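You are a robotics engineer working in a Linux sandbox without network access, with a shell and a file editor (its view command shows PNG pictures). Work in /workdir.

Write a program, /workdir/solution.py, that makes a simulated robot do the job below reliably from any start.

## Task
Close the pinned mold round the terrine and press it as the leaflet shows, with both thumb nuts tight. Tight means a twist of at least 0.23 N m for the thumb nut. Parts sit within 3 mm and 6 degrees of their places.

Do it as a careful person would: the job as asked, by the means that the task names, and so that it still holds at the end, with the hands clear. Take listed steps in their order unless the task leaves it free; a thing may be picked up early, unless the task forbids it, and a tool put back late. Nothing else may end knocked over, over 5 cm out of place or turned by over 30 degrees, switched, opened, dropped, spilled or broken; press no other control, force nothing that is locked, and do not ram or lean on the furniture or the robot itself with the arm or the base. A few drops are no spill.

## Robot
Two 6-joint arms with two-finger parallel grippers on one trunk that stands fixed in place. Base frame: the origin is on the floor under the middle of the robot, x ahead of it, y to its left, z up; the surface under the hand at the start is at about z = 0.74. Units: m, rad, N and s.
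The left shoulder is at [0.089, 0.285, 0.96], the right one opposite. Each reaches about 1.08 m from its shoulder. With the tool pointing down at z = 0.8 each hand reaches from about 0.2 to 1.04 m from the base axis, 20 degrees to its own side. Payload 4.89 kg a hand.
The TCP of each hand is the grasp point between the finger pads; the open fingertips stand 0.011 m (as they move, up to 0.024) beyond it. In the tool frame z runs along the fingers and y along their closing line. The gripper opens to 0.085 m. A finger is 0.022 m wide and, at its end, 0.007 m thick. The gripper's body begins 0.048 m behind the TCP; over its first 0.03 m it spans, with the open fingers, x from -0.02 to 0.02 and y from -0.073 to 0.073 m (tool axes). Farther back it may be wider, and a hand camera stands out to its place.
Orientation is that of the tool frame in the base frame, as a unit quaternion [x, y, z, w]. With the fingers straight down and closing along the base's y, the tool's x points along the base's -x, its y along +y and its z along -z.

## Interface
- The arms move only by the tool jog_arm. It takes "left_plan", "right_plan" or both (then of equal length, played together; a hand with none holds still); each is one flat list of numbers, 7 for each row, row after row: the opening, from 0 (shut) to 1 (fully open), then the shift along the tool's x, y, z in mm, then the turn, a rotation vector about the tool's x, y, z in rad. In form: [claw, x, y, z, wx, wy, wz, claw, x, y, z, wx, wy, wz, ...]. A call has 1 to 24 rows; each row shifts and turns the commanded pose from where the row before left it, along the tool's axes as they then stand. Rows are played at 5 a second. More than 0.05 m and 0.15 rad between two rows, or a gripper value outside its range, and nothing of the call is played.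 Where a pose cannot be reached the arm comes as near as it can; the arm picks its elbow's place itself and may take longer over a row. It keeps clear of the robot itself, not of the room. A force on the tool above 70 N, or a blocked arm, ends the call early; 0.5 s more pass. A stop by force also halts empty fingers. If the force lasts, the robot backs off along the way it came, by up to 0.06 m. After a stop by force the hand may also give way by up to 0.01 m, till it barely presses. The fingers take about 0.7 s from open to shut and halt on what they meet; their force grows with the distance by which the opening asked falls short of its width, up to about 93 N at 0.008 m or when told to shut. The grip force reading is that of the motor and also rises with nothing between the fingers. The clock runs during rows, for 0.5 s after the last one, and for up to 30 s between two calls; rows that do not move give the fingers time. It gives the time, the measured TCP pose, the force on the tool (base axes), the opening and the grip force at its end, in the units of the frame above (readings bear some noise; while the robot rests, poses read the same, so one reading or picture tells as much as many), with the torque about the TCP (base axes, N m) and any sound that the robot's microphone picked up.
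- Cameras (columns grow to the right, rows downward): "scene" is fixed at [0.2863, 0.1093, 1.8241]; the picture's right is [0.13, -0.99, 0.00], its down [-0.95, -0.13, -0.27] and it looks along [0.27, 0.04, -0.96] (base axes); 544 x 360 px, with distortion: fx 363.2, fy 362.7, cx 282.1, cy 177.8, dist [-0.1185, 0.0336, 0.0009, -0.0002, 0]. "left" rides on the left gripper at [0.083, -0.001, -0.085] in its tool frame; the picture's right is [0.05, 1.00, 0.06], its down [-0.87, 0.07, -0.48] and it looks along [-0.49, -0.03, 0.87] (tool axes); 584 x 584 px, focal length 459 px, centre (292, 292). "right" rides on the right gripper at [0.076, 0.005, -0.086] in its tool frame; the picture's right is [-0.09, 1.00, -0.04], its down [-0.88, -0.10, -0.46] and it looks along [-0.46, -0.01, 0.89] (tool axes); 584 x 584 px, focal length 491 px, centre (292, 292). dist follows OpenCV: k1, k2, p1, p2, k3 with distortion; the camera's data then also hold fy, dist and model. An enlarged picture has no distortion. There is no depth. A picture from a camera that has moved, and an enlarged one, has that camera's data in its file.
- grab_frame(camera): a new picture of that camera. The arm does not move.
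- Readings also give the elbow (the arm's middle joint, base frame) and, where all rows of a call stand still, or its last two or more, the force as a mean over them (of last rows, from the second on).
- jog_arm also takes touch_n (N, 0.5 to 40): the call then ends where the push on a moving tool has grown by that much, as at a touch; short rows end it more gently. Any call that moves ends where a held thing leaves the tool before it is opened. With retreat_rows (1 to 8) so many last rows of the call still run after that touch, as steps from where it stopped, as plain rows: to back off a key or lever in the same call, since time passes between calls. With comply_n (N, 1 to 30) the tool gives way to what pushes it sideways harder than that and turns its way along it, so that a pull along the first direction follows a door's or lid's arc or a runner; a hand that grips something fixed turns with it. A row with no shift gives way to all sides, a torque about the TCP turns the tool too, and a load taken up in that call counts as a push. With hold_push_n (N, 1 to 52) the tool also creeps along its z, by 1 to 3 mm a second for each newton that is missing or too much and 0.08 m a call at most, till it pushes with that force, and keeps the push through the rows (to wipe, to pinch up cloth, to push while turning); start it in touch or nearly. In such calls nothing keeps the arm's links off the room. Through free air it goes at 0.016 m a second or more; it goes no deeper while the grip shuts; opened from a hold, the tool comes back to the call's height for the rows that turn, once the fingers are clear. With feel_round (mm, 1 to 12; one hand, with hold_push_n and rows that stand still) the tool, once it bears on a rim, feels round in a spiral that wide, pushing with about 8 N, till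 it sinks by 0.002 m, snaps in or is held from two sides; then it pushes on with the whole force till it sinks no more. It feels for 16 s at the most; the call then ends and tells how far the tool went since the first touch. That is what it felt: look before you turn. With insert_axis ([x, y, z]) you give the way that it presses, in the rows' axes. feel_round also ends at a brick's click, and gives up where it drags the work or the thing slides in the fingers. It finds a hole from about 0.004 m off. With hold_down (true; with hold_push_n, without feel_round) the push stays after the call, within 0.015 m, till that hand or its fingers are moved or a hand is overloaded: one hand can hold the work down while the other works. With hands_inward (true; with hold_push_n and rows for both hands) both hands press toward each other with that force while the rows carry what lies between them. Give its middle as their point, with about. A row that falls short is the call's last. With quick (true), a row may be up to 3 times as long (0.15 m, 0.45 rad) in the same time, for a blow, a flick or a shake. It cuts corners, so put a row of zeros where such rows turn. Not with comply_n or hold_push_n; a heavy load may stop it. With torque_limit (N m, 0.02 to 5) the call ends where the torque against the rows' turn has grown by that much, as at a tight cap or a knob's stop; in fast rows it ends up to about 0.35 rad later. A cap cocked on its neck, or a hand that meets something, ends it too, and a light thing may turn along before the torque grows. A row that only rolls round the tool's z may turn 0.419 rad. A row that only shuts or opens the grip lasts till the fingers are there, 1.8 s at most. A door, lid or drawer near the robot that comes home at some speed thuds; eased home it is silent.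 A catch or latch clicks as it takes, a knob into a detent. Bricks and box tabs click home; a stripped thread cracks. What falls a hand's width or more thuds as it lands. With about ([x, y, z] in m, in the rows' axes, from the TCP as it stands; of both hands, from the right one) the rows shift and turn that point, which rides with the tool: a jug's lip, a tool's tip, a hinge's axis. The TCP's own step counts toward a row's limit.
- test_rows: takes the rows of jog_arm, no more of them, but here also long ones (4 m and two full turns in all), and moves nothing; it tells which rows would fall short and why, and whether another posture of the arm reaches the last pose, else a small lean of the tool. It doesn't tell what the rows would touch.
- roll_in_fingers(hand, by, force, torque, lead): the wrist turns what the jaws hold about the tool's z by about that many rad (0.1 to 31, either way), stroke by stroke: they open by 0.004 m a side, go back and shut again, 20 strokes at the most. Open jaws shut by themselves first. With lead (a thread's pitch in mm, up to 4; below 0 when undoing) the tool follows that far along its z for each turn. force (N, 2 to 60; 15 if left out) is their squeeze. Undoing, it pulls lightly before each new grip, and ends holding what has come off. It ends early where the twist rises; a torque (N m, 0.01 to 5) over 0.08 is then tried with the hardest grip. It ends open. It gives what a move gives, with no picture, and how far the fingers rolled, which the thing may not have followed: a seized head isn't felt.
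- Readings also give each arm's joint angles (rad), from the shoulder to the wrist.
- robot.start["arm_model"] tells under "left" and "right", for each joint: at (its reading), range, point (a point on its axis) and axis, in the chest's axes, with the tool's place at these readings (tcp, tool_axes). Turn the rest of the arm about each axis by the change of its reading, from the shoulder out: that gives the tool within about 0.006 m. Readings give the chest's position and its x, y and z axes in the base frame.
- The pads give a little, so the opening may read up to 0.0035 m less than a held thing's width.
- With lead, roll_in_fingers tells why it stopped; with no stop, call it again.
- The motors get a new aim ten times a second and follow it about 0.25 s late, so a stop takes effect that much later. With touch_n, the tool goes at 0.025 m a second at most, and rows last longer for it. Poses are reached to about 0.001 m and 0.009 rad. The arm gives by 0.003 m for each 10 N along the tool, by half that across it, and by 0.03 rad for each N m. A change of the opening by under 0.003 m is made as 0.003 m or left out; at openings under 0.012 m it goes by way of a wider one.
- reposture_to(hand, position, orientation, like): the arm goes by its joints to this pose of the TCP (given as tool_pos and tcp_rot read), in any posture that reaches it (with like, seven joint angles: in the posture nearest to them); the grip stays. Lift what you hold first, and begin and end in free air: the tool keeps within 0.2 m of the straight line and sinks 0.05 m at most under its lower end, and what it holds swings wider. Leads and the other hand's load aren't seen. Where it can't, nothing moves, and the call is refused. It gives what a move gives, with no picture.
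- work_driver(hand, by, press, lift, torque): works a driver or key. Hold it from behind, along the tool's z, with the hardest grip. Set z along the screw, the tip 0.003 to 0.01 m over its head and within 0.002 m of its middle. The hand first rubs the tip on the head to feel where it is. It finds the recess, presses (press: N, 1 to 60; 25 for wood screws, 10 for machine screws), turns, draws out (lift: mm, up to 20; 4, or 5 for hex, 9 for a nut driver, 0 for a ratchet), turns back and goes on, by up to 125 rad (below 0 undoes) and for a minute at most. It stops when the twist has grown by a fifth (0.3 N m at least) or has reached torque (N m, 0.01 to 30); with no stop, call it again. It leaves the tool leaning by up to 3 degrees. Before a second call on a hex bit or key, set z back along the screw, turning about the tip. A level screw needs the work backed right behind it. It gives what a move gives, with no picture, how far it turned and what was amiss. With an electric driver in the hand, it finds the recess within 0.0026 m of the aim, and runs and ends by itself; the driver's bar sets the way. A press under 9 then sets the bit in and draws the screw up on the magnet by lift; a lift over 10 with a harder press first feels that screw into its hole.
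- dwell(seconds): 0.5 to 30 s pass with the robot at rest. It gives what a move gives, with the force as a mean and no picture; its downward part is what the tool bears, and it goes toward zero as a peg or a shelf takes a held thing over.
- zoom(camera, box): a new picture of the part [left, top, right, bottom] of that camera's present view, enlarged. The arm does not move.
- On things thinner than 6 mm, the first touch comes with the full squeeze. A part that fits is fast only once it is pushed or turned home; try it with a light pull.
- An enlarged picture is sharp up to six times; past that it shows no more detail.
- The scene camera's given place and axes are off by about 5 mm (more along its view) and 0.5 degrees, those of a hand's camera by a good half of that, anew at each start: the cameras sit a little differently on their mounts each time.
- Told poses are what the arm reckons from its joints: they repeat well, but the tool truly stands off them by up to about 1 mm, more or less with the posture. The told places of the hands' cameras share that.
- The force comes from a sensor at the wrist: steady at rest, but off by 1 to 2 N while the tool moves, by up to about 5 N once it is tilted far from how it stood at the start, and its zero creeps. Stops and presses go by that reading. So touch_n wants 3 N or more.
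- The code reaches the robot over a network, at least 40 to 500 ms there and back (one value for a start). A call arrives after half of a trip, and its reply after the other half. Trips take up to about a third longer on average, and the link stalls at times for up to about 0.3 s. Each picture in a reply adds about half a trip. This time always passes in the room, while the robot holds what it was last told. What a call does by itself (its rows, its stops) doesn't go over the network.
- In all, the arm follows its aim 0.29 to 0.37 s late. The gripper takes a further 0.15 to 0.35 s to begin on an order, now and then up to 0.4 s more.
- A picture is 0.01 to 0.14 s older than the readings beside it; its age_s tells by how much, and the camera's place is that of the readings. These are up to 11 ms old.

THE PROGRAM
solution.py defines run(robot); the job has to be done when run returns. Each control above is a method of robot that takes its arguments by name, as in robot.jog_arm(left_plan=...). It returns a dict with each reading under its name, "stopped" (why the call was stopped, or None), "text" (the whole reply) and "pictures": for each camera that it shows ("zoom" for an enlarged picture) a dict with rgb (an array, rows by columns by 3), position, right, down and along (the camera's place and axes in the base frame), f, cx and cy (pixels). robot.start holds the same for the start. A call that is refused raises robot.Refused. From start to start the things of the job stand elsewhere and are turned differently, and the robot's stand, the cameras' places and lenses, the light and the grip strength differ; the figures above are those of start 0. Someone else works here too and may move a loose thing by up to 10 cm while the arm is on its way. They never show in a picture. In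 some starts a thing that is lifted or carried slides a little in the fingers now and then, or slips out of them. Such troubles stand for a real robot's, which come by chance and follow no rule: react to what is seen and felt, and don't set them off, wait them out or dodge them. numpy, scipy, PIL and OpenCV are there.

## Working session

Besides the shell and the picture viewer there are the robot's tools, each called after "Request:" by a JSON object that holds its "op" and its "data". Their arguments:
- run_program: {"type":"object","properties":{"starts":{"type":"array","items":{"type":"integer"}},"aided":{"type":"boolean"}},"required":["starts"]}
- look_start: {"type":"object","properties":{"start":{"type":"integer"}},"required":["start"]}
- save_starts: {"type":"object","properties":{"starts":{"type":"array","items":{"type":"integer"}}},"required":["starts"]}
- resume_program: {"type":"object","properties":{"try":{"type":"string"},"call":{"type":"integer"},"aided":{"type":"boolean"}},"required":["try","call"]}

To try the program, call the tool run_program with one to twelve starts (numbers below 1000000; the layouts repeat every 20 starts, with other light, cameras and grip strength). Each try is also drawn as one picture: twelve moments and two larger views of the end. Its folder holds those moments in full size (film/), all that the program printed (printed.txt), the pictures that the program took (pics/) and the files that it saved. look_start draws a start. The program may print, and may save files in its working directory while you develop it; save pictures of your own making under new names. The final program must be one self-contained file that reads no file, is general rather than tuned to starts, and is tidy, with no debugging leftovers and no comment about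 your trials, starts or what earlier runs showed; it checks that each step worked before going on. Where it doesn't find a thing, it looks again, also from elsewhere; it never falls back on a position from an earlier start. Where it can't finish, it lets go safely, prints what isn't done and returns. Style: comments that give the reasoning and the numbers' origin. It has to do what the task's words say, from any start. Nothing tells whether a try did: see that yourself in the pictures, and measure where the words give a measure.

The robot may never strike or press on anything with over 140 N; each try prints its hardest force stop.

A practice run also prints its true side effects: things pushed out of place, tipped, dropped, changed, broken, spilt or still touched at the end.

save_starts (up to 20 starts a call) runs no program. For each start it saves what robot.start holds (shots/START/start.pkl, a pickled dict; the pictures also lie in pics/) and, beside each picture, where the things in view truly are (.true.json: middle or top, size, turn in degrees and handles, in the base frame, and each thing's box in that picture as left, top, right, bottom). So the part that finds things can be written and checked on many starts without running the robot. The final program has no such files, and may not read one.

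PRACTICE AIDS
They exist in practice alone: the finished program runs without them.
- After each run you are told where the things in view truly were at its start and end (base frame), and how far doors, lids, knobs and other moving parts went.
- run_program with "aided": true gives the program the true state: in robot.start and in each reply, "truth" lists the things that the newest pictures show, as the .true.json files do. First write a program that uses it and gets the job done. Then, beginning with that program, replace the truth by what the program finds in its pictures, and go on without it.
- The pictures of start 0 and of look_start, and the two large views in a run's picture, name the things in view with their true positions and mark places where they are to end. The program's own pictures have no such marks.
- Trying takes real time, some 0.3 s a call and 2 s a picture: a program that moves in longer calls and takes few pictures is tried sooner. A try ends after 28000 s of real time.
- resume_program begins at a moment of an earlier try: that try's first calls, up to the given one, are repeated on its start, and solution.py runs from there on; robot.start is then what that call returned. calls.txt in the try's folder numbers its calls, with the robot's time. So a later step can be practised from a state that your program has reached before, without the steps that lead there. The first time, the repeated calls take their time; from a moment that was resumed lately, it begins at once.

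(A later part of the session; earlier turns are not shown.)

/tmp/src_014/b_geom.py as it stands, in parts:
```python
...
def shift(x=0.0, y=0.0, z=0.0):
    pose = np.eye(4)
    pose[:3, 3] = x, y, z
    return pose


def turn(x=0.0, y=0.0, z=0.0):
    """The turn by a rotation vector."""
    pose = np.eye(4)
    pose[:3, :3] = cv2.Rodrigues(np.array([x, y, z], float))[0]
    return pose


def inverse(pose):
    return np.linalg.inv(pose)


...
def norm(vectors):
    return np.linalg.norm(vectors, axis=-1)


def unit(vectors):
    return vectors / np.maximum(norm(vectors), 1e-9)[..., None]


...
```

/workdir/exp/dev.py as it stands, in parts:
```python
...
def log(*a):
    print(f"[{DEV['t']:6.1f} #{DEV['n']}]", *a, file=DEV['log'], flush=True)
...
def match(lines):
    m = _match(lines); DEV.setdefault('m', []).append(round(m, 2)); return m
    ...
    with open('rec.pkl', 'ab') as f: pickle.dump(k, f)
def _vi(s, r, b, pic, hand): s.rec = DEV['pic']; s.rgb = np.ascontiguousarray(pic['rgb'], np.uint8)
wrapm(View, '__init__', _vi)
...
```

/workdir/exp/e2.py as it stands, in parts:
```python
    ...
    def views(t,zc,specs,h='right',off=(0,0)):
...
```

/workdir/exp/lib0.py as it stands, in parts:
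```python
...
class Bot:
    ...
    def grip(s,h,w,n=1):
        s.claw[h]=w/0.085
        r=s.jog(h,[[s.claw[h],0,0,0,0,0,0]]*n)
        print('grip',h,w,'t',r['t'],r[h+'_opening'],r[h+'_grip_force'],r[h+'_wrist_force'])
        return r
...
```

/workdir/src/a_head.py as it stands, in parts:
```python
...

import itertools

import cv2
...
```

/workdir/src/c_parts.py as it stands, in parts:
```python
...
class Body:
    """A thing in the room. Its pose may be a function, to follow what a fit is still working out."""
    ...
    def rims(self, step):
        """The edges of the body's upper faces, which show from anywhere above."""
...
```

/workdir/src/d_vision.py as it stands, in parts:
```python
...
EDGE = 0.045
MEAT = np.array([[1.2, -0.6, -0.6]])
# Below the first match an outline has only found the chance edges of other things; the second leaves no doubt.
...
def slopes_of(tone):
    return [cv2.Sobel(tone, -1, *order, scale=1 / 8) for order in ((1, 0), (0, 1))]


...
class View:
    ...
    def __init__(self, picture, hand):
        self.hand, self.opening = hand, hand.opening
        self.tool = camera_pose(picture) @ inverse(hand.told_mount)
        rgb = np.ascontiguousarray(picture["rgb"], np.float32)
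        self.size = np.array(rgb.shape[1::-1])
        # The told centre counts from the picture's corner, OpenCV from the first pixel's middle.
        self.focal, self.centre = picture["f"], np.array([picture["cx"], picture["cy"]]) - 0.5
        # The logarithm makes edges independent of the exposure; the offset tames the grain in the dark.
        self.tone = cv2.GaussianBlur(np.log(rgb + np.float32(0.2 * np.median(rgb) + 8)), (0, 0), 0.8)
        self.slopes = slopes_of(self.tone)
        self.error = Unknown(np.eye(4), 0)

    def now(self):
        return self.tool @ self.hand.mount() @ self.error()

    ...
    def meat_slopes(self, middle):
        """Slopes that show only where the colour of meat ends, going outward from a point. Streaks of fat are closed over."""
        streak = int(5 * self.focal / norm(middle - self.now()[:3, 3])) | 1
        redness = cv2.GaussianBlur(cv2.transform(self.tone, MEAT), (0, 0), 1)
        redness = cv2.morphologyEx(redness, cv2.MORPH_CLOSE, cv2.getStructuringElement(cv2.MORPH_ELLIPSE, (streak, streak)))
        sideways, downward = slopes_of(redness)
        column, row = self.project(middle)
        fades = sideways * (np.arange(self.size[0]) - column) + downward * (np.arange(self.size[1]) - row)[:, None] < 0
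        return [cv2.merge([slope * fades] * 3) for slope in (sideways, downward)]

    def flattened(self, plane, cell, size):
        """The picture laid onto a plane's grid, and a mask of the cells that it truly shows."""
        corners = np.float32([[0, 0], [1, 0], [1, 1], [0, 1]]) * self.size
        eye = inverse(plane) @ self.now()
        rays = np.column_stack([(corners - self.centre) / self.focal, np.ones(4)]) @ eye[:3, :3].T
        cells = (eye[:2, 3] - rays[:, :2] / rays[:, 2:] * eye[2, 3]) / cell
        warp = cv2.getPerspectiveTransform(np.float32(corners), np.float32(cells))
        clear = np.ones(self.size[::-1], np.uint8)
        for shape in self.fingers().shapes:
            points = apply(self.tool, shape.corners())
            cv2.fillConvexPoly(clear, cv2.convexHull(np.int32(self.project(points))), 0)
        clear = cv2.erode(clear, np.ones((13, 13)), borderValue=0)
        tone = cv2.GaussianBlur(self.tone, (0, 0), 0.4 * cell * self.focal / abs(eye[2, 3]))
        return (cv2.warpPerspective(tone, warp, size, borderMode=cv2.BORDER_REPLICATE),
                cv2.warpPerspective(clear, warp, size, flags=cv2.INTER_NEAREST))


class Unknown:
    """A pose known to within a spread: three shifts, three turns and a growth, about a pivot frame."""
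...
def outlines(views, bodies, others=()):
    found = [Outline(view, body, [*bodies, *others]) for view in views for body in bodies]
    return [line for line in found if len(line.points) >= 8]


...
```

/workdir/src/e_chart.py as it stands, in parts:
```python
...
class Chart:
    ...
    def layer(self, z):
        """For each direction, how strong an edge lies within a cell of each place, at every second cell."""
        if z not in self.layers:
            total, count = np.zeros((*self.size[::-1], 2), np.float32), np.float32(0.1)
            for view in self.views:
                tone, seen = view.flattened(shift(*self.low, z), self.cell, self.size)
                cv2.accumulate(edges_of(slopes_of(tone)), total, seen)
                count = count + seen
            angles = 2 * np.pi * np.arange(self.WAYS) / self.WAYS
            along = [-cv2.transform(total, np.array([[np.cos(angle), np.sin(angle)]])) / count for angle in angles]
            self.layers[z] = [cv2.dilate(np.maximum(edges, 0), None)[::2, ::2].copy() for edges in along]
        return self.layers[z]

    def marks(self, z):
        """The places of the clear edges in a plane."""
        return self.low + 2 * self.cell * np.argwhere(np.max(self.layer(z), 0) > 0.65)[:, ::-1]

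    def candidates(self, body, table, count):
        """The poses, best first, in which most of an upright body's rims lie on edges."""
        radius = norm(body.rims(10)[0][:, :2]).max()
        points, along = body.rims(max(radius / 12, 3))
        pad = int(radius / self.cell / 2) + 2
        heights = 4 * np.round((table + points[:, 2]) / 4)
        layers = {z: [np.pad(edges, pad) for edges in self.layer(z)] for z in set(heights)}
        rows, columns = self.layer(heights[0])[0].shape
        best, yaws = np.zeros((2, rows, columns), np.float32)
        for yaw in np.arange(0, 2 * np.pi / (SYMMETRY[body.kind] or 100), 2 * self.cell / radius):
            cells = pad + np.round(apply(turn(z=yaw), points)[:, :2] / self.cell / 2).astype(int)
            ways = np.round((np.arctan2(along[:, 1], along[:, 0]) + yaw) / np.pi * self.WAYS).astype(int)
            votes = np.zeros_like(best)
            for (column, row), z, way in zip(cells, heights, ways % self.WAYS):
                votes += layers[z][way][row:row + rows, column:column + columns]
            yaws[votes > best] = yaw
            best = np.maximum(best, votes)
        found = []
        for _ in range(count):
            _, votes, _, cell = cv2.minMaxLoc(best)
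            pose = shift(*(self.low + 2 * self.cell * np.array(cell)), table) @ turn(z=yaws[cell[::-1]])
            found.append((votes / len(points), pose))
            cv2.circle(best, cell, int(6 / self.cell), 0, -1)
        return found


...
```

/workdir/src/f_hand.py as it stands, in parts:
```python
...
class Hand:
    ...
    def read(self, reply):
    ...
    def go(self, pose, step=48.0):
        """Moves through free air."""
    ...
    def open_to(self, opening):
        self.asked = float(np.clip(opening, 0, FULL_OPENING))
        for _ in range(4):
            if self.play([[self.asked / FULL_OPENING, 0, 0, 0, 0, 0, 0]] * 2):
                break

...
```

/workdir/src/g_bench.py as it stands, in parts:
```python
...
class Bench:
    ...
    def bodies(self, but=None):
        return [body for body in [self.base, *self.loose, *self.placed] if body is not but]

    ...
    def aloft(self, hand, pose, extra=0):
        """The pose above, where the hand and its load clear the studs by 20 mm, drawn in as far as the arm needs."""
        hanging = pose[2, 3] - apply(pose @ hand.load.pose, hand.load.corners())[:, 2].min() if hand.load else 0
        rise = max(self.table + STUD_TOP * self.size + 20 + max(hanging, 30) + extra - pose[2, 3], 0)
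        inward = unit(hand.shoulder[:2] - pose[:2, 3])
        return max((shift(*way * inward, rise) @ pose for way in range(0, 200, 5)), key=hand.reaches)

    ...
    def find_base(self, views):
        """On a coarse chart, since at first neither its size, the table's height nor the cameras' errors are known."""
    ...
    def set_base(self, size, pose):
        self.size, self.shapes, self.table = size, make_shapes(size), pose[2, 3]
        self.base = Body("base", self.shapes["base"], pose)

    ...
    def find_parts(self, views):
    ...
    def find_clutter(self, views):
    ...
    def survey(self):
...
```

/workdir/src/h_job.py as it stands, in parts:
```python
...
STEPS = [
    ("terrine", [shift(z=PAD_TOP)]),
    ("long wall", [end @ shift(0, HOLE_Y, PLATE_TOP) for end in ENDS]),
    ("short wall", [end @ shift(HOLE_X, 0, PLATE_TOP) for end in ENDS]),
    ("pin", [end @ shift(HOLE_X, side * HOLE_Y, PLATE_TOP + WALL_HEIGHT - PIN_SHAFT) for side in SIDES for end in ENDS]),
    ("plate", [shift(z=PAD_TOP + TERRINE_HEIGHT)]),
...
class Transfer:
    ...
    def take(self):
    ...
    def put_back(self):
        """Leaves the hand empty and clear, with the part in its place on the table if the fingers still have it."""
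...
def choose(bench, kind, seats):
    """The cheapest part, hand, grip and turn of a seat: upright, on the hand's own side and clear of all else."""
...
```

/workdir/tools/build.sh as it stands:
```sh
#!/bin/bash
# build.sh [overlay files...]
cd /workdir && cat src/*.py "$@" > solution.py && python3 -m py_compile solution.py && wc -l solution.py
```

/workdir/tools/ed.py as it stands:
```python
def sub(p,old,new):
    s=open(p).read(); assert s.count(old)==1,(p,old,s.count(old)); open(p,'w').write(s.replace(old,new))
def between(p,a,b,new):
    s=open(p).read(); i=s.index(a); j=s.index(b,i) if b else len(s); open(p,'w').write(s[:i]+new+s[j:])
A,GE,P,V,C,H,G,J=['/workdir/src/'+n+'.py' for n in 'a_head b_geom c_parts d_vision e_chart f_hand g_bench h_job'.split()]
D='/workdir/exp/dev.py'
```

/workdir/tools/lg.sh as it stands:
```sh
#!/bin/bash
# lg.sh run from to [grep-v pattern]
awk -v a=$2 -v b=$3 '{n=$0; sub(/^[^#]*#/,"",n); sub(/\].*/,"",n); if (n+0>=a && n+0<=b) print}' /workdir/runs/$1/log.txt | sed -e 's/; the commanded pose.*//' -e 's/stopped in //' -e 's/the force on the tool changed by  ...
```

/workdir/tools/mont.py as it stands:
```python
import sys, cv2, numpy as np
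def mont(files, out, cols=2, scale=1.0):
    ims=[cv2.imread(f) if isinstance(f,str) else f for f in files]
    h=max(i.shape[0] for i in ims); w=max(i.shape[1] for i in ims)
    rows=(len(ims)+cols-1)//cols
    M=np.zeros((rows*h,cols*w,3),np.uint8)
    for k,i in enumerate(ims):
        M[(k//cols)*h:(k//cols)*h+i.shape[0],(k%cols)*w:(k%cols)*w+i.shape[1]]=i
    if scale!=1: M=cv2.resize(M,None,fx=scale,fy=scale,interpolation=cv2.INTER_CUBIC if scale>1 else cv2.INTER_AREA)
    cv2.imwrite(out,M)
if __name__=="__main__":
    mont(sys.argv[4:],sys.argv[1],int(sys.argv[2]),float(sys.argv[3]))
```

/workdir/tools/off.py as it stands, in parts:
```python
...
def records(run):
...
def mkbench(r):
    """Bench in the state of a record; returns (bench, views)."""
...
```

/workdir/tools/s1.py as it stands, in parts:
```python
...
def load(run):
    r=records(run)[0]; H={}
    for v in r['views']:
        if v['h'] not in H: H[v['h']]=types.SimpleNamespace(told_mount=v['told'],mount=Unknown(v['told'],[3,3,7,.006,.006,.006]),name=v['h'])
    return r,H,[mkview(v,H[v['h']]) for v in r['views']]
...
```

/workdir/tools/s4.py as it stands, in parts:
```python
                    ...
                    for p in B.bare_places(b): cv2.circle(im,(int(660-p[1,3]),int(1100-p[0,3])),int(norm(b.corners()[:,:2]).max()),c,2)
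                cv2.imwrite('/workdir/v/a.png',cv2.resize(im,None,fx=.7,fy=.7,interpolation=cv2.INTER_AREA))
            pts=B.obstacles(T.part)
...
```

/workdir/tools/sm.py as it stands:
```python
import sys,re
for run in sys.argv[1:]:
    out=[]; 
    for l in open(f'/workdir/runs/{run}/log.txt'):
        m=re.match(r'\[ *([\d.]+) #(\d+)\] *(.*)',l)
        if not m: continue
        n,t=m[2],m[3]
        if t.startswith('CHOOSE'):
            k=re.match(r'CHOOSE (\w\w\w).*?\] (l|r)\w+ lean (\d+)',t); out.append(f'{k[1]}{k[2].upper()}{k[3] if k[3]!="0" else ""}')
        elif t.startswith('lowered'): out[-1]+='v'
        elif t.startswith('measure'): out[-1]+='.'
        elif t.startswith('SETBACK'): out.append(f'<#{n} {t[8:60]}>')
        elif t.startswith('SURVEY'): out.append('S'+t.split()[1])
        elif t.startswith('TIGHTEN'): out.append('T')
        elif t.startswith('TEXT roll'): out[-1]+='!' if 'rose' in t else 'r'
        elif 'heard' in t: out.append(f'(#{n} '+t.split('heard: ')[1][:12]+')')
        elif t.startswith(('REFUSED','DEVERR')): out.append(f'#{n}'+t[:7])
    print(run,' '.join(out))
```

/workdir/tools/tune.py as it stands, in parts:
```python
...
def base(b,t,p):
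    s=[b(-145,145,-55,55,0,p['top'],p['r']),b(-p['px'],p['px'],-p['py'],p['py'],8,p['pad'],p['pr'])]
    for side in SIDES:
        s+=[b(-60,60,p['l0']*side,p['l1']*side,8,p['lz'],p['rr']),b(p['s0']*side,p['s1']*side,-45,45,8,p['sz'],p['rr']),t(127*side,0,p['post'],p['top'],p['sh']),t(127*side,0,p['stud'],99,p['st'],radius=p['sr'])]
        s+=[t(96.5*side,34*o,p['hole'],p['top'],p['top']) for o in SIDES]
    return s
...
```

```bash
cd /workdir && for x in "69 114 117" "41 330 334" "45 271 274" "47 92 96"; do set -- $x; echo == $1; tools/lg.sh 016_start$1 $2 $3 'confirm' | cut -c1-170; done; python3 - <<'EOF'
import pickle
s=pickle.load(open('/workdir/shots/0/start.pkl','rb'))
print({k:v for k,v in s['arm_model']['left'].items()})
EOF
```

```text
== 69
[#115] feel l [598 288 808] err [0.3 -0.4 -1 ] [2 3 2] F [-0.5 -0.1 0.4] w 15.5 
[#116] open_to 0 -> 4.0 F [-0.2 0 0.3]
[#117] STOP jog_arm row 5 (left hand): the held thing left the tool
[#117] SETBACK the long wall slipped out of the fingers
[#117] go l [597 288 856] err [-1 -0.3 -11.9] [-0 -0 -0] F [0 0.2 -0.3] w 0.0 
== 41
[#330] feel r [687 -277 775] err [0 -0.4 -0.2] [-4 2 -0] F [0 -0.9 0.7] w 35.6 
[#331] open_to 0 -> 23.1 F [-0.1 -0.4 0.9]
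[#332] go r [686 -277 836] err [-0.2 -0.1 0.6] [2 -1 -0] F [-0.1 -0.5 0.4] w 23.1 
[#333] go r [686 -277 951] err [-0.3 0 0 ] [1 2 -0] F [-0.1 -0.9 -0.1] w 23.1 
[#334] STOP jog_arm row 5 (right hand): the held thing left the tool
[#334] TEXT jog_arm heard: thud
[#334] SETBACK the spacer slipped out of the fingers
[#334] go r [609 -87 951] err [26.3 -61.9 -0.2] [-1 0 -120] F [0.2 -0.7 0.3] w 0.0 
== 45
[#272] feel r [632 -344 775] err [0.2 -0.3 0.3] [-2 0 6] F [0.5 -0.4 -0.1] w 29.3 
[#273] open_to 0 -> 15.1 F [0.6 -0.4 0 ]
[#274] STOP jog_arm row 6 (right hand): the held thing left the tool
[#274] SETBACK the plate slipped out of the fingers
[#274] go r [632 -344 835] err [0.1 0 0.3] [0 0 -0] F [0.7 0 -0.8] w 0.0 
== 47
[#93] feel l [577 281 815] err [-0.1 0.2 -0.4] [2 -3 -3] F [-0.5 -0.3 0.1] w 15.6 
[#94] open_to 0 -> 4.4 F [-0.4 0 0 ]
[#95] go l [577 281 875] err [-0.3 -0.1 0 ] [0 -0 -2] F [0.1 0.1 -2.9] w 4.1 
[#96] STOP jog_arm row 3 (left hand): the held thing left the tool
[#96] TEXT jog_arm heard: thud
[#96] SETBACK the long wall slipped out of the fingers
[#96] go l [577 281 984] err [0.2 0.1 0.2] [0 0 -0] F [-0.3 -0.1 0 ] w 0.0 
{'at': [-0.21031, 0.1199, 0.0, 1.60605, 1.72439, 1.56975, -0.20874], 'range': [[-2.96706, 2.96706], [-1.65806, 1.95477], [0.0, 0.0], [0.03491, 2.86234], [-1.15192, 4.76475], [-2.96706, 2.96706], [-3.05433, 3.05433]], 'point': [[0.06, 0.42, 0.0], [0.0888, 0.285, 0.0], [0.0888, 0.285, 0.0], [0.1112, 0.4238, 0.4219], [0.49, 0.5046, 0.3614], [0.5165, 0.3804, 0.3614], [0.6141, 0.4011, 0.2612]], 'axis': [[0.0, 0.0, -1.0], [-0.2087, 0.978, 0.0], [0.0, 0.0, 0.0], [-0.2087, 0.978, 0.0], [0.2087, -0.978, 0.0], [0.978, 0.2087, -0.0016], [0.0013, 0.0014, 1.0]], 'slides': [False, False, False, False, False, False, False], 'tcp': [0.6139, 0.4009, 0.1192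], 'tool_axes': [[-1.0, -0.0015, 0.0013], [-0.0015, 1.0, -0.0014], [-0.0013, -0.0014, -1.0]]}
```

```bash
cd /workdir && cat > /tmp/e.py <<'EOF'
exec(open('/workdir/tools/ed.py').read())
sub(V,'MEAT = np.array([[1.2, -0.6, -0.6]])','''# Red against green tells meat from wood, and from a yellow board too.
MEAT = np.array([[1.5, -1.2, -0.3]])''')
sub(A,'import itertools\n','import functools\nimport itertools\n')
between(V,'        rgb = np.ascontiguousarray(picture["rgb"], np.float32)','    def now(self):','''        self.rgb = np.ascontiguousarray(picture["rgb"], np.uint8)
        self.size = np.array(self.rgb.shape[1::-1])
        # The told centre counts from the picture's corner, OpenCV from the first pixel's middle.
        self.focal, self.centre = picture["f"], np.array([picture["cx"], picture["cy"]]) - 0.5
        # The logarithm makes edges independent of the exposure; the offset tames the grain in the dark.
        self.tones = np.float32(np.log(np.arange(256) + 0.2 * np.median(self.rgb) + 8))
        self.error = Unknown(np.eye(4), 0)

    def tone(self, blur=0):
        return cv2.GaussianBlur(cv2.LUT(self.rgb, self.tones), (0, 0), np.hypot(0.8, blur))

    @functools.cached_property
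    def slopes(self):
        return slopes_of(self.tone())

''')
sub(V,'cv2.GaussianBlur(cv2.transform(self.tone, MEAT), (0, 0), 1)','cv2.transform(self.tone(1), MEAT)')
sub(V,'cv2.GaussianBlur(self.tone, (0, 0), 0.4 * cell * self.focal / abs(eye[2, 3]))','self.tone(0.4 * cell * self.focal / abs(eye[2, 3]))')
sub(C,'''"""For each direction, how strong an edge lies within a cell of each place, at every second cell."""''','''"""For each direction, how strong an edge (in percent) lies within a cell of each place, at every second cell."""''')
sub(C,'[cv2.dilate(np.maximum(edges, 0), None)[::2, ::2].copy() for edges in along]','[np.uint8(100 * cv2.dilate(np.maximum(edges, 0), None)[::2, ::2]) for edges in along]')
sub(C,'0) > 0.65)','0) > 65)')
sub(C,'''        best, yaws = np.zeros((2, rows, columns), np.float32)
''','''        best, yaws = np.zeros((rows, columns), np.uint16), np.zeros((rows, columns))
''')
sub(C,'votes / len(points), pose','votes / len(points) / 100, pose')
sub(D,"; s.rgb = np.ascontiguousarray(pic['rgb'], np.uint8)","")
EOF
python3 /tmp/e.py; cat > /tmp/t.py <<'EOF'
exec(open('/workdir/tools/off.py').read())
import resource
def mem(): return resource.getrusage(0).ru_maxrss//1024
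for run in sys.argv[1:]:
    r=[x for x in records(run) if x['tag']=='survey'][0]; print(mem()); B,views=mkbench(r); B.loose=[]; t0=time.time(); print(mem())
    B.set_base(*B.find_base(views[::2])); print(mem(),time.time()-t0)
    B.find_parts(views[::2]); print(mem(),time.time()-t0,len(B.loose),[round(match(outlines(views[::2],[p],B.bodies(p))),2) for p in B.loose]); B.find_clutter(views); print(mem(),time.time()-t0)
print({k:len(Body(k,s,np.eye(4)).rims(max(norm(Body(k,s,np.eye(4)).rims(10)[0][:,:2]).max()/12,3))[0]) for k,s in B.shapes.items()})
EOF
python3 /tmp/t.py 016_start72
cat > exp/drop.py <<'EOF'

# ======================= drop experiment =======================
def _run(robot):
    bench = Bench(robot); bench.survey()
    rng = np.random.default_rng(int(bench.size * 1e5))
    for kind, seats in STEPS[1:]:
        for seat in seats:
            if kind == 'bar': continue
            T = choose(bench, kind, [shift(*(bench.size - 1) * seat[:3, 3]) @ seat])
            if T is None: continue
            try:
                T.take(); h = T.hand
                top = bench.aloft(h, h.pose); u = rng.uniform(0, 1.5)
                h.go(shift(*min(u, 1) * (top - h.pose)[:3, 3]) @ h.pose)
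                if u > 1: h.go(shift(*(u - 1) * 120 * unit((bench.base.pose - h.pose)[:2, 3]), 0) @ h.pose)
                log('DROP', kind, round((h.pose @ h.load.pose)[2, 3] - bench.table))
                h.load = None; h.open_to(T.grip.width + 12); bench.loose.remove(T.part)
            except Setback:
                T.put_back()
    bench.survey()
EOF
tools/build.sh exp/dev.py exp/drop.py
```

```text
81
112
217 1.0641741752624512
289 11.642152070999146 16 [0.87, 0.73, 0.51, 0.85, 0.72, 0.65, 0.71, 0.69, 0.79, 0.76, 0.73, 0.69, 0.92, 0.88, 0.89, 0.86]
289 15.430105686187744
{'base': 264, 'long wall': 92, 'short wall': 131, 'bar': 76, 'terrine': 168, 'plate': 96, 'pin': 17, 'spacer': 51, 'nut': 68, 'rack': 58}
1489 solution.py
```

Request:
{"op": "run_program", "data": {"starts": [10,11,13,14,15], "aided": true}}

```text
start 10: the program ran to its end; ended at 388 s after 242 calls; force stops 0; side effects: press pin1 was dropped, not set down; picture: runs/017_start10/film.png
truly, at the start (base frame, m): terrine press base middle [0.51, -0.001, 0.797], turned -3.0 degrees; pork terrine middle [0.688, -0.352, 0.753], turned -112.0 degrees; long mold wall middle [0.647, 0.297, 0.76], turned -89.0 degrees; long mold wall middle [0.77, 0.281, 0.76], turned -128.0 degrees; short mold wall middle [0.754, 0.148, 0.76], turned -82.0 degrees; short mold wall middle [0.63, 0.142, 0.76], turned -3.0 degrees; mold pin middle [0.846, -0.042, 0.777], turned -98.0 degrees; mold pin middle [0.841, -0.079, 0.777], turned -98.0 degrees; mold pin middle [0.835, -0.117, 0.777], turned -98.0 degrees; mold pin middle [0.83, -0.154, 0.777], turned -98.0 degrees; pressing plate middle [0.433, -0.306, 0.754], turned -3.0 degrees; press bar middle [0.726, -0.067, 0.736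], turned -68.0 degrees; press spacer middle [0.877, -0.303, 0.736], turned -164.0 degrees; press spacer middle [0.647, -0.255, 0.736], turned -104.0 degrees; thumb nut middle [0.854, 0.244, 0.739], turned 115.0 degrees; thumb nut middle [0.444, 0.213, 0.739], turned -125.0 degrees
truly, at the end (base frame, m): terrine press base middle [0.51, -0.001, 0.797], turned -3.0 degrees; pork terrine middle [0.688, -0.352, 0.753], turned -112.0 degrees; long mold wall middle [0.647, 0.3, 0.76], turned -89.0 degrees; long mold wall middle [0.771, 0.29, 0.76], turned -129.0 degrees; short mold wall middle [0.659, 0.172, 0.739], turned -98.0 degrees; short mold wall middle [0.588, 0.147, 0.739], turned 179.0 degrees; mold pin middle [0.845, -0.041, 0.777], turned -118.0 degrees; mold pin middle [0.841, -0.079, 0.777], turned -88.0 degrees; mold pin middle [0.836, -0.117, 0.777], turned -87.0 degrees; mold pin middle [0.799, -0.156, 0.735], turned -163.0 degrees; pressing plate middle [0.427, -0.312, 0.754], turned 8.0 degrees; press bar middle [0.726, -0.067, 0.736], turned -68.0 degrees; press spacer middle [0.871, -0.309, 0.736], turned -141.0 degrees; press spacer middle [0.62, -0.205, 0.736], turned -126.0 degrees; thumb nut middle [0.853, 0.244, 0.739], turned 115.0 degrees; thumb nut middle [0.451, 0.194, 0.739], turned -126.0 degrees
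time 387.8 calls 242

start 11: the program ran to its end; ended at 499 s after 250 calls; force stops 0; side effects: press pin3 was dropped, not set down; picture: runs/017_start11/film.png
truly, at the start (base frame, m): terrine press base middle [0.571, 0.022, 0.806], turned -99.0 degrees; pork terrine middle [0.435, -0.086, 0.762], turned -79.0 degrees; long mold wall middle [0.537, 0.271, 0.769], turned -74.0 degrees; long mold wall middle [0.619, 0.283, 0.769], turned -95.0 degrees; short mold wall middle [0.663, 0.335, 0.769], turned 0.0 degrees; short mold wall middle [0.678, 0.219, 0.769], turned -113.0 degrees; mold pin middle [0.758, 0.082, 0.786], turned -106.0 degrees; mold pin middle [0.748, 0.045, 0.786], turned -106.0 degrees; mold pin middle [0.738, 0.009, 0.786], turned -106.0 degrees; mold pin middle [0.727, -0.027, 0.786], turned -106.0 degrees; pressing plate middle [0.642, -0.389, 0.757], turned -97.0 degrees; press bar middle [0.669, 0.026, 0.745], turned -91.0 degrees; press spacer middle [0.83, -0.295, 0.745], turned 128.0 degrees; press spacer middle [0.78, -0.194, 0.745], turned -105.0 degrees; thumb nut middle [0.77, 0.187, 0.747], turned -85.0 degrees; thumb nut middle [0.811, 0.254, 0.747], turned -124.0 degrees
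truly, at the end (base frame, m): 
time 498.1 calls 250

start 13: the program ran to its end; ended at 442 s after 250 calls; force stops 0; side effects: press side0 was dropped, not set down; press end0 was dropped, not set down; press end1 was dropped, not set down; press nut0 was dropped, not set down; picture: runs/017_start13/film.png
truly, at the start (base frame, m): terrine press base middle [0.538, -0.089, 0.801], turned 60.0 degrees; pork terrine middle [0.651, -0.474, 0.761], turned -66.0 degrees; long mold wall middle [0.649, 0.183, 0.761], turned -97.0 degrees; long mold wall middle [0.719, 0.238, 0.761], turned -98.0 degrees; short mold wall middle [0.836, 0.19, 0.761], turned 12.0 degrees; short mold wall middle [0.461, 0.18, 0.761], turned 138.0 degrees; mold pin middle [0.875, -0.015, 0.779], turned -89.0 degrees; mold pin middle [0.877, -0.055, 0.779], turned -89.0 degrees; mold pin middle [0.878, -0.095, 0.779], turned -89.0 degrees; mold pin middle [0.878, -0.135, 0.779], turned -89.0 degrees; pressing plate middle [0.774, -0.392, 0.749], turned -98.0 degrees; press bar middle [0.784, -0.127, 0.736], turned 87.0 degrees; press spacer middle [0.867, -0.367, 0.736], turned 87.0 degrees; press spacer middle [0.746, 0.193, 0.736], turned -70.0 degrees; thumb nut middle [0.907, -0.458, 0.739], turned -84.0 degrees; thumb nut middle [0.82, 0.117, 0.739], turned -120.0 degrees
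truly, at the end (base frame, m): terrine press base middle [0.538, -0.089, 0.801], turned 60.0 degrees; pork terrine middle [0.651, -0.474, 0.761], turned -66.0 degrees; long mold wall middle [0.638, 0.158, 0.761], turned -97.0 degrees; long mold wall middle [0.718, 0.238, 0.761], turned -97.0 degrees; short mold wall middle [0.751, 0.002, 0.746], turned 175.0 degrees; short mold wall middle [0.46, 0.029, 0.739], turned -163.0 degrees; mold pin middle [0.832, -0.082, 0.735], turned -15.0 degrees; mold pin middle [0.914, -0.098, 0.735], turned 178.0 degrees; mold pin middle [0.822, -0.257, 0.735], turned 41.0 degrees; mold pin middle [0.865, -0.169, 0.735], turned 60.0 degrees; pressing plate middle [0.774, -0.392, 0.749], turned -98.0 degrees; press bar middle [0.784, -0.128, 0.736], turned 87.0 degrees; press spacer middle [0.866, -0.366, 0.736], turned 108.0 degrees; press spacer middle [0.746, 0.193, 0.736], turned -70.0 degrees; thumb nut middle [0.888, -0.44, 0.739], turned -84.0 degrees; thumb nut middle [0.707, 0.084, 0.739], turned -27.0 degrees
time 441.8 calls 250

start 14: the program ran to its end; ended at 383 s after 247 calls; force stops 0; side effects: press pin2 was dropped, not set down; picture: runs/017_start14/film.png
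truly, at the start (base frame, m): terrine press base middle [0.506, -0.041, 0.807], turned -172.0 degrees; pork terrine middle [0.785, -0.375, 0.759], turned 88.0 degrees; long mold wall middle [0.585, 0.267, 0.766], turned -74.0 degrees; long mold wall middle [0.702, 0.219, 0.766], turned -73.0 degrees; short mold wall middle [0.474, 0.116, 0.766], turned -24.0 degrees; short mold wall middle [0.841, 0.186, 0.766], turned 119.0 degrees; mold pin middle [0.82, 0.037, 0.784], turned -96.0 degrees; mold pin middle [0.816, -0.002, 0.784], turned -96.0 degrees; mold pin middle [0.811, -0.043, 0.784], turned -96.0 degrees; mold pin middle [0.807, -0.085, 0.784], turned -96.0 degrees; pressing plate middle [0.544, -0.411, 0.759], turned 173.0 degrees; press bar middle [0.698, -0.147, 0.74], turned -87.0 degrees; press spacer middle [0.837, 0.107, 0.74], turned -158.0 degrees; press spacer middle [0.646, -0.257, 0.74], turned 4.0 degrees; thumb nut middle [0.746, -0.233, 0.743], turned 104.0 degrees; thumb nut middle [0.582, -0.213, 0.743], turned -155.0 degrees
truly, at the end (base frame, m): terrine press base middle [0.506, -0.041, 0.807], turned -172.0 degrees; pork terrine middle [0.785, -0.375, 0.759], turned 88.0 degrees; long mold wall middle [0.585, 0.267, 0.766], turned -74.0 degrees; long mold wall middle [0.702, 0.218, 0.766], turned -73.0 degrees; short mold wall middle [0.409, 0.056, 0.744], turned -130.0 degrees; short mold wall middle [0.745, 0.049, 0.744], turned 79.0 degrees; mold pin middle [0.747, 0.042, 0.743], turned -53.0 degrees; mold pin middle [0.819, -0.005, 0.784], turned -97.0 degrees; mold pin middle [0.812, -0.044, 0.784], turned -86.0 degrees; mold pin middle [0.809, -0.086, 0.784], turned -109.0 degrees; pressing plate middle [0.551, -0.4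, 0.759], turned 172.0 degrees; press bar middle [0.698, -0.147, 0.74], turned -87.0 degrees; press spacer middle [0.846, 0.097, 0.744], turned -128.0 degrees; press spacer middle [0.614, -0.225, 0.744], turned -48.0 degrees; thumb nut middle [0.747, -0.236, 0.743], turned 104.0 degrees; thumb nut middle [0.563, -0.173, 0.743], turned -155.0 degrees
time 382.6 calls 247

start 15: the program ran to its end; ended at 526 s after 250 calls; force stops 0; side effects: press spacer1 was dropped, not set down; picture: runs/017_start15/film.png
truly, at the start (base frame, m): terrine press base middle [0.454, 0.043, 0.8], turned 45.0 degrees; pork terrine middle [0.695, -0.336, 0.756], turned 120.0 degrees; long mold wall middle [0.565, 0.303, 0.762], turned -86.0 degrees; long mold wall middle [0.656, 0.294, 0.762], turned -102.0 degrees; short mold wall middle [0.606, 0.223, 0.762], turned 179.0 degrees; short mold wall middle [0.778, 0.306, 0.762], turned -34.0 degrees; mold pin middle [0.745, 0.005, 0.779], turned -66.0 degrees; mold pin middle [0.76, -0.029, 0.779], turned -66.0 degrees; mold pin middle [0.775, -0.063, 0.779], turned -66.0 degrees; mold pin middle [0.79, -0.097, 0.779], turned -66.0 degrees; pressing plate middle [0.414, -0.203, 0.759], turned -171.0 degrees; press bar middle [0.657, 0.113, 0.739], turned -106.0 degrees; press spacer middle [0.467, 0.264, 0.739], turned -106.0 degrees; press spacer middle [0.752, 0.186, 0.739], turned 52.0 degrees; thumb nut middle [0.804, -0.306, 0.741], turned 59.0 degrees; thumb nut middle [0.708, -0.232, 0.741], turned 178.0 degrees
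truly, at the end (base frame, m): 
time 525.3 calls 250
```

```bash
cd /workdir && python3 tools/sm.py 017_start{10,11,13,14,15} | sed 's/(#[0-9]* thud)//g' | cut -c1-300; cat > /tmp/t.py <<'EOF'
exec(open('/workdir/tools/off.py').read())
ims=[]
for run in sys.argv[1:]:
    r=[x for x in records(run) if x['tag']=='survey'][-1]; B,views=mkbench(r)
    plane=shift(1000,480,B.table)@turn(z=-np.pi/2)@turn(x=np.pi); size=(960,680)
    out=np.zeros((680,960,3),np.float32); best=np.full((680,960),1e9); yy,xx=np.mgrid[:680,:960]
    for v in views:
        t,seen=v.flattened(plane,1.0,size); e=(inverse(plane)@v.now())[:2,3]; d=np.where(seen>0,np.hypot(xx-e[0],yy-e[1]),1e9); m=d<best; out[m]=t[m]; best=np.minimum(d,best)
    im=np.clip(np.exp(out)-25,0,255)[...,::-1].astype(np.uint8).copy(); cv2.putText(im,run,(10,30),0,1,(255,255,255),2); ims.append(im)
while len(ims)%2: ims.append(0*ims[0])
cv2.imwrite('/workdir/v/a.png',np.vstack([np.hstack(ims[i:i+2]) for i in range(0,len(ims),2)]))
EOF
cp /tmp/t.py tools/mosaic.py; python3 /tmp/t.py 017_start{11,13,14,15}
```

```text
017_start10 S15 lonL lonL shoL10  shoL10 <#94 the short wall is not where it was> pinR  pinR  pinR pinR plaR  spaR  spaR nutL  nutL S13
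017_start11 S16 lonL lonL  shoL10  shoL10  pinL pinR  pinL pinL  plaR  spaR  spaR  nutL  nutL  S11
017_start13 S16 lonL  lonL shoL10  shoL10  pinR  pinR pinR10  pinR10 plaR  spaL <#162 the left hand met something on its way> spaR  nutR  nutL  S10
017_start14 S16 lonL  lonL shoL10  shoL10  pinL  pinR pinR  pinR  plaR  spaR  spaL  nutR  nutR S14
017_start15 S16 lonL lonL20  shoL20  shoL10  pinL10  pinR  pinR pinR plaR10 spaL10  spaL  nutR  nutR S12
```

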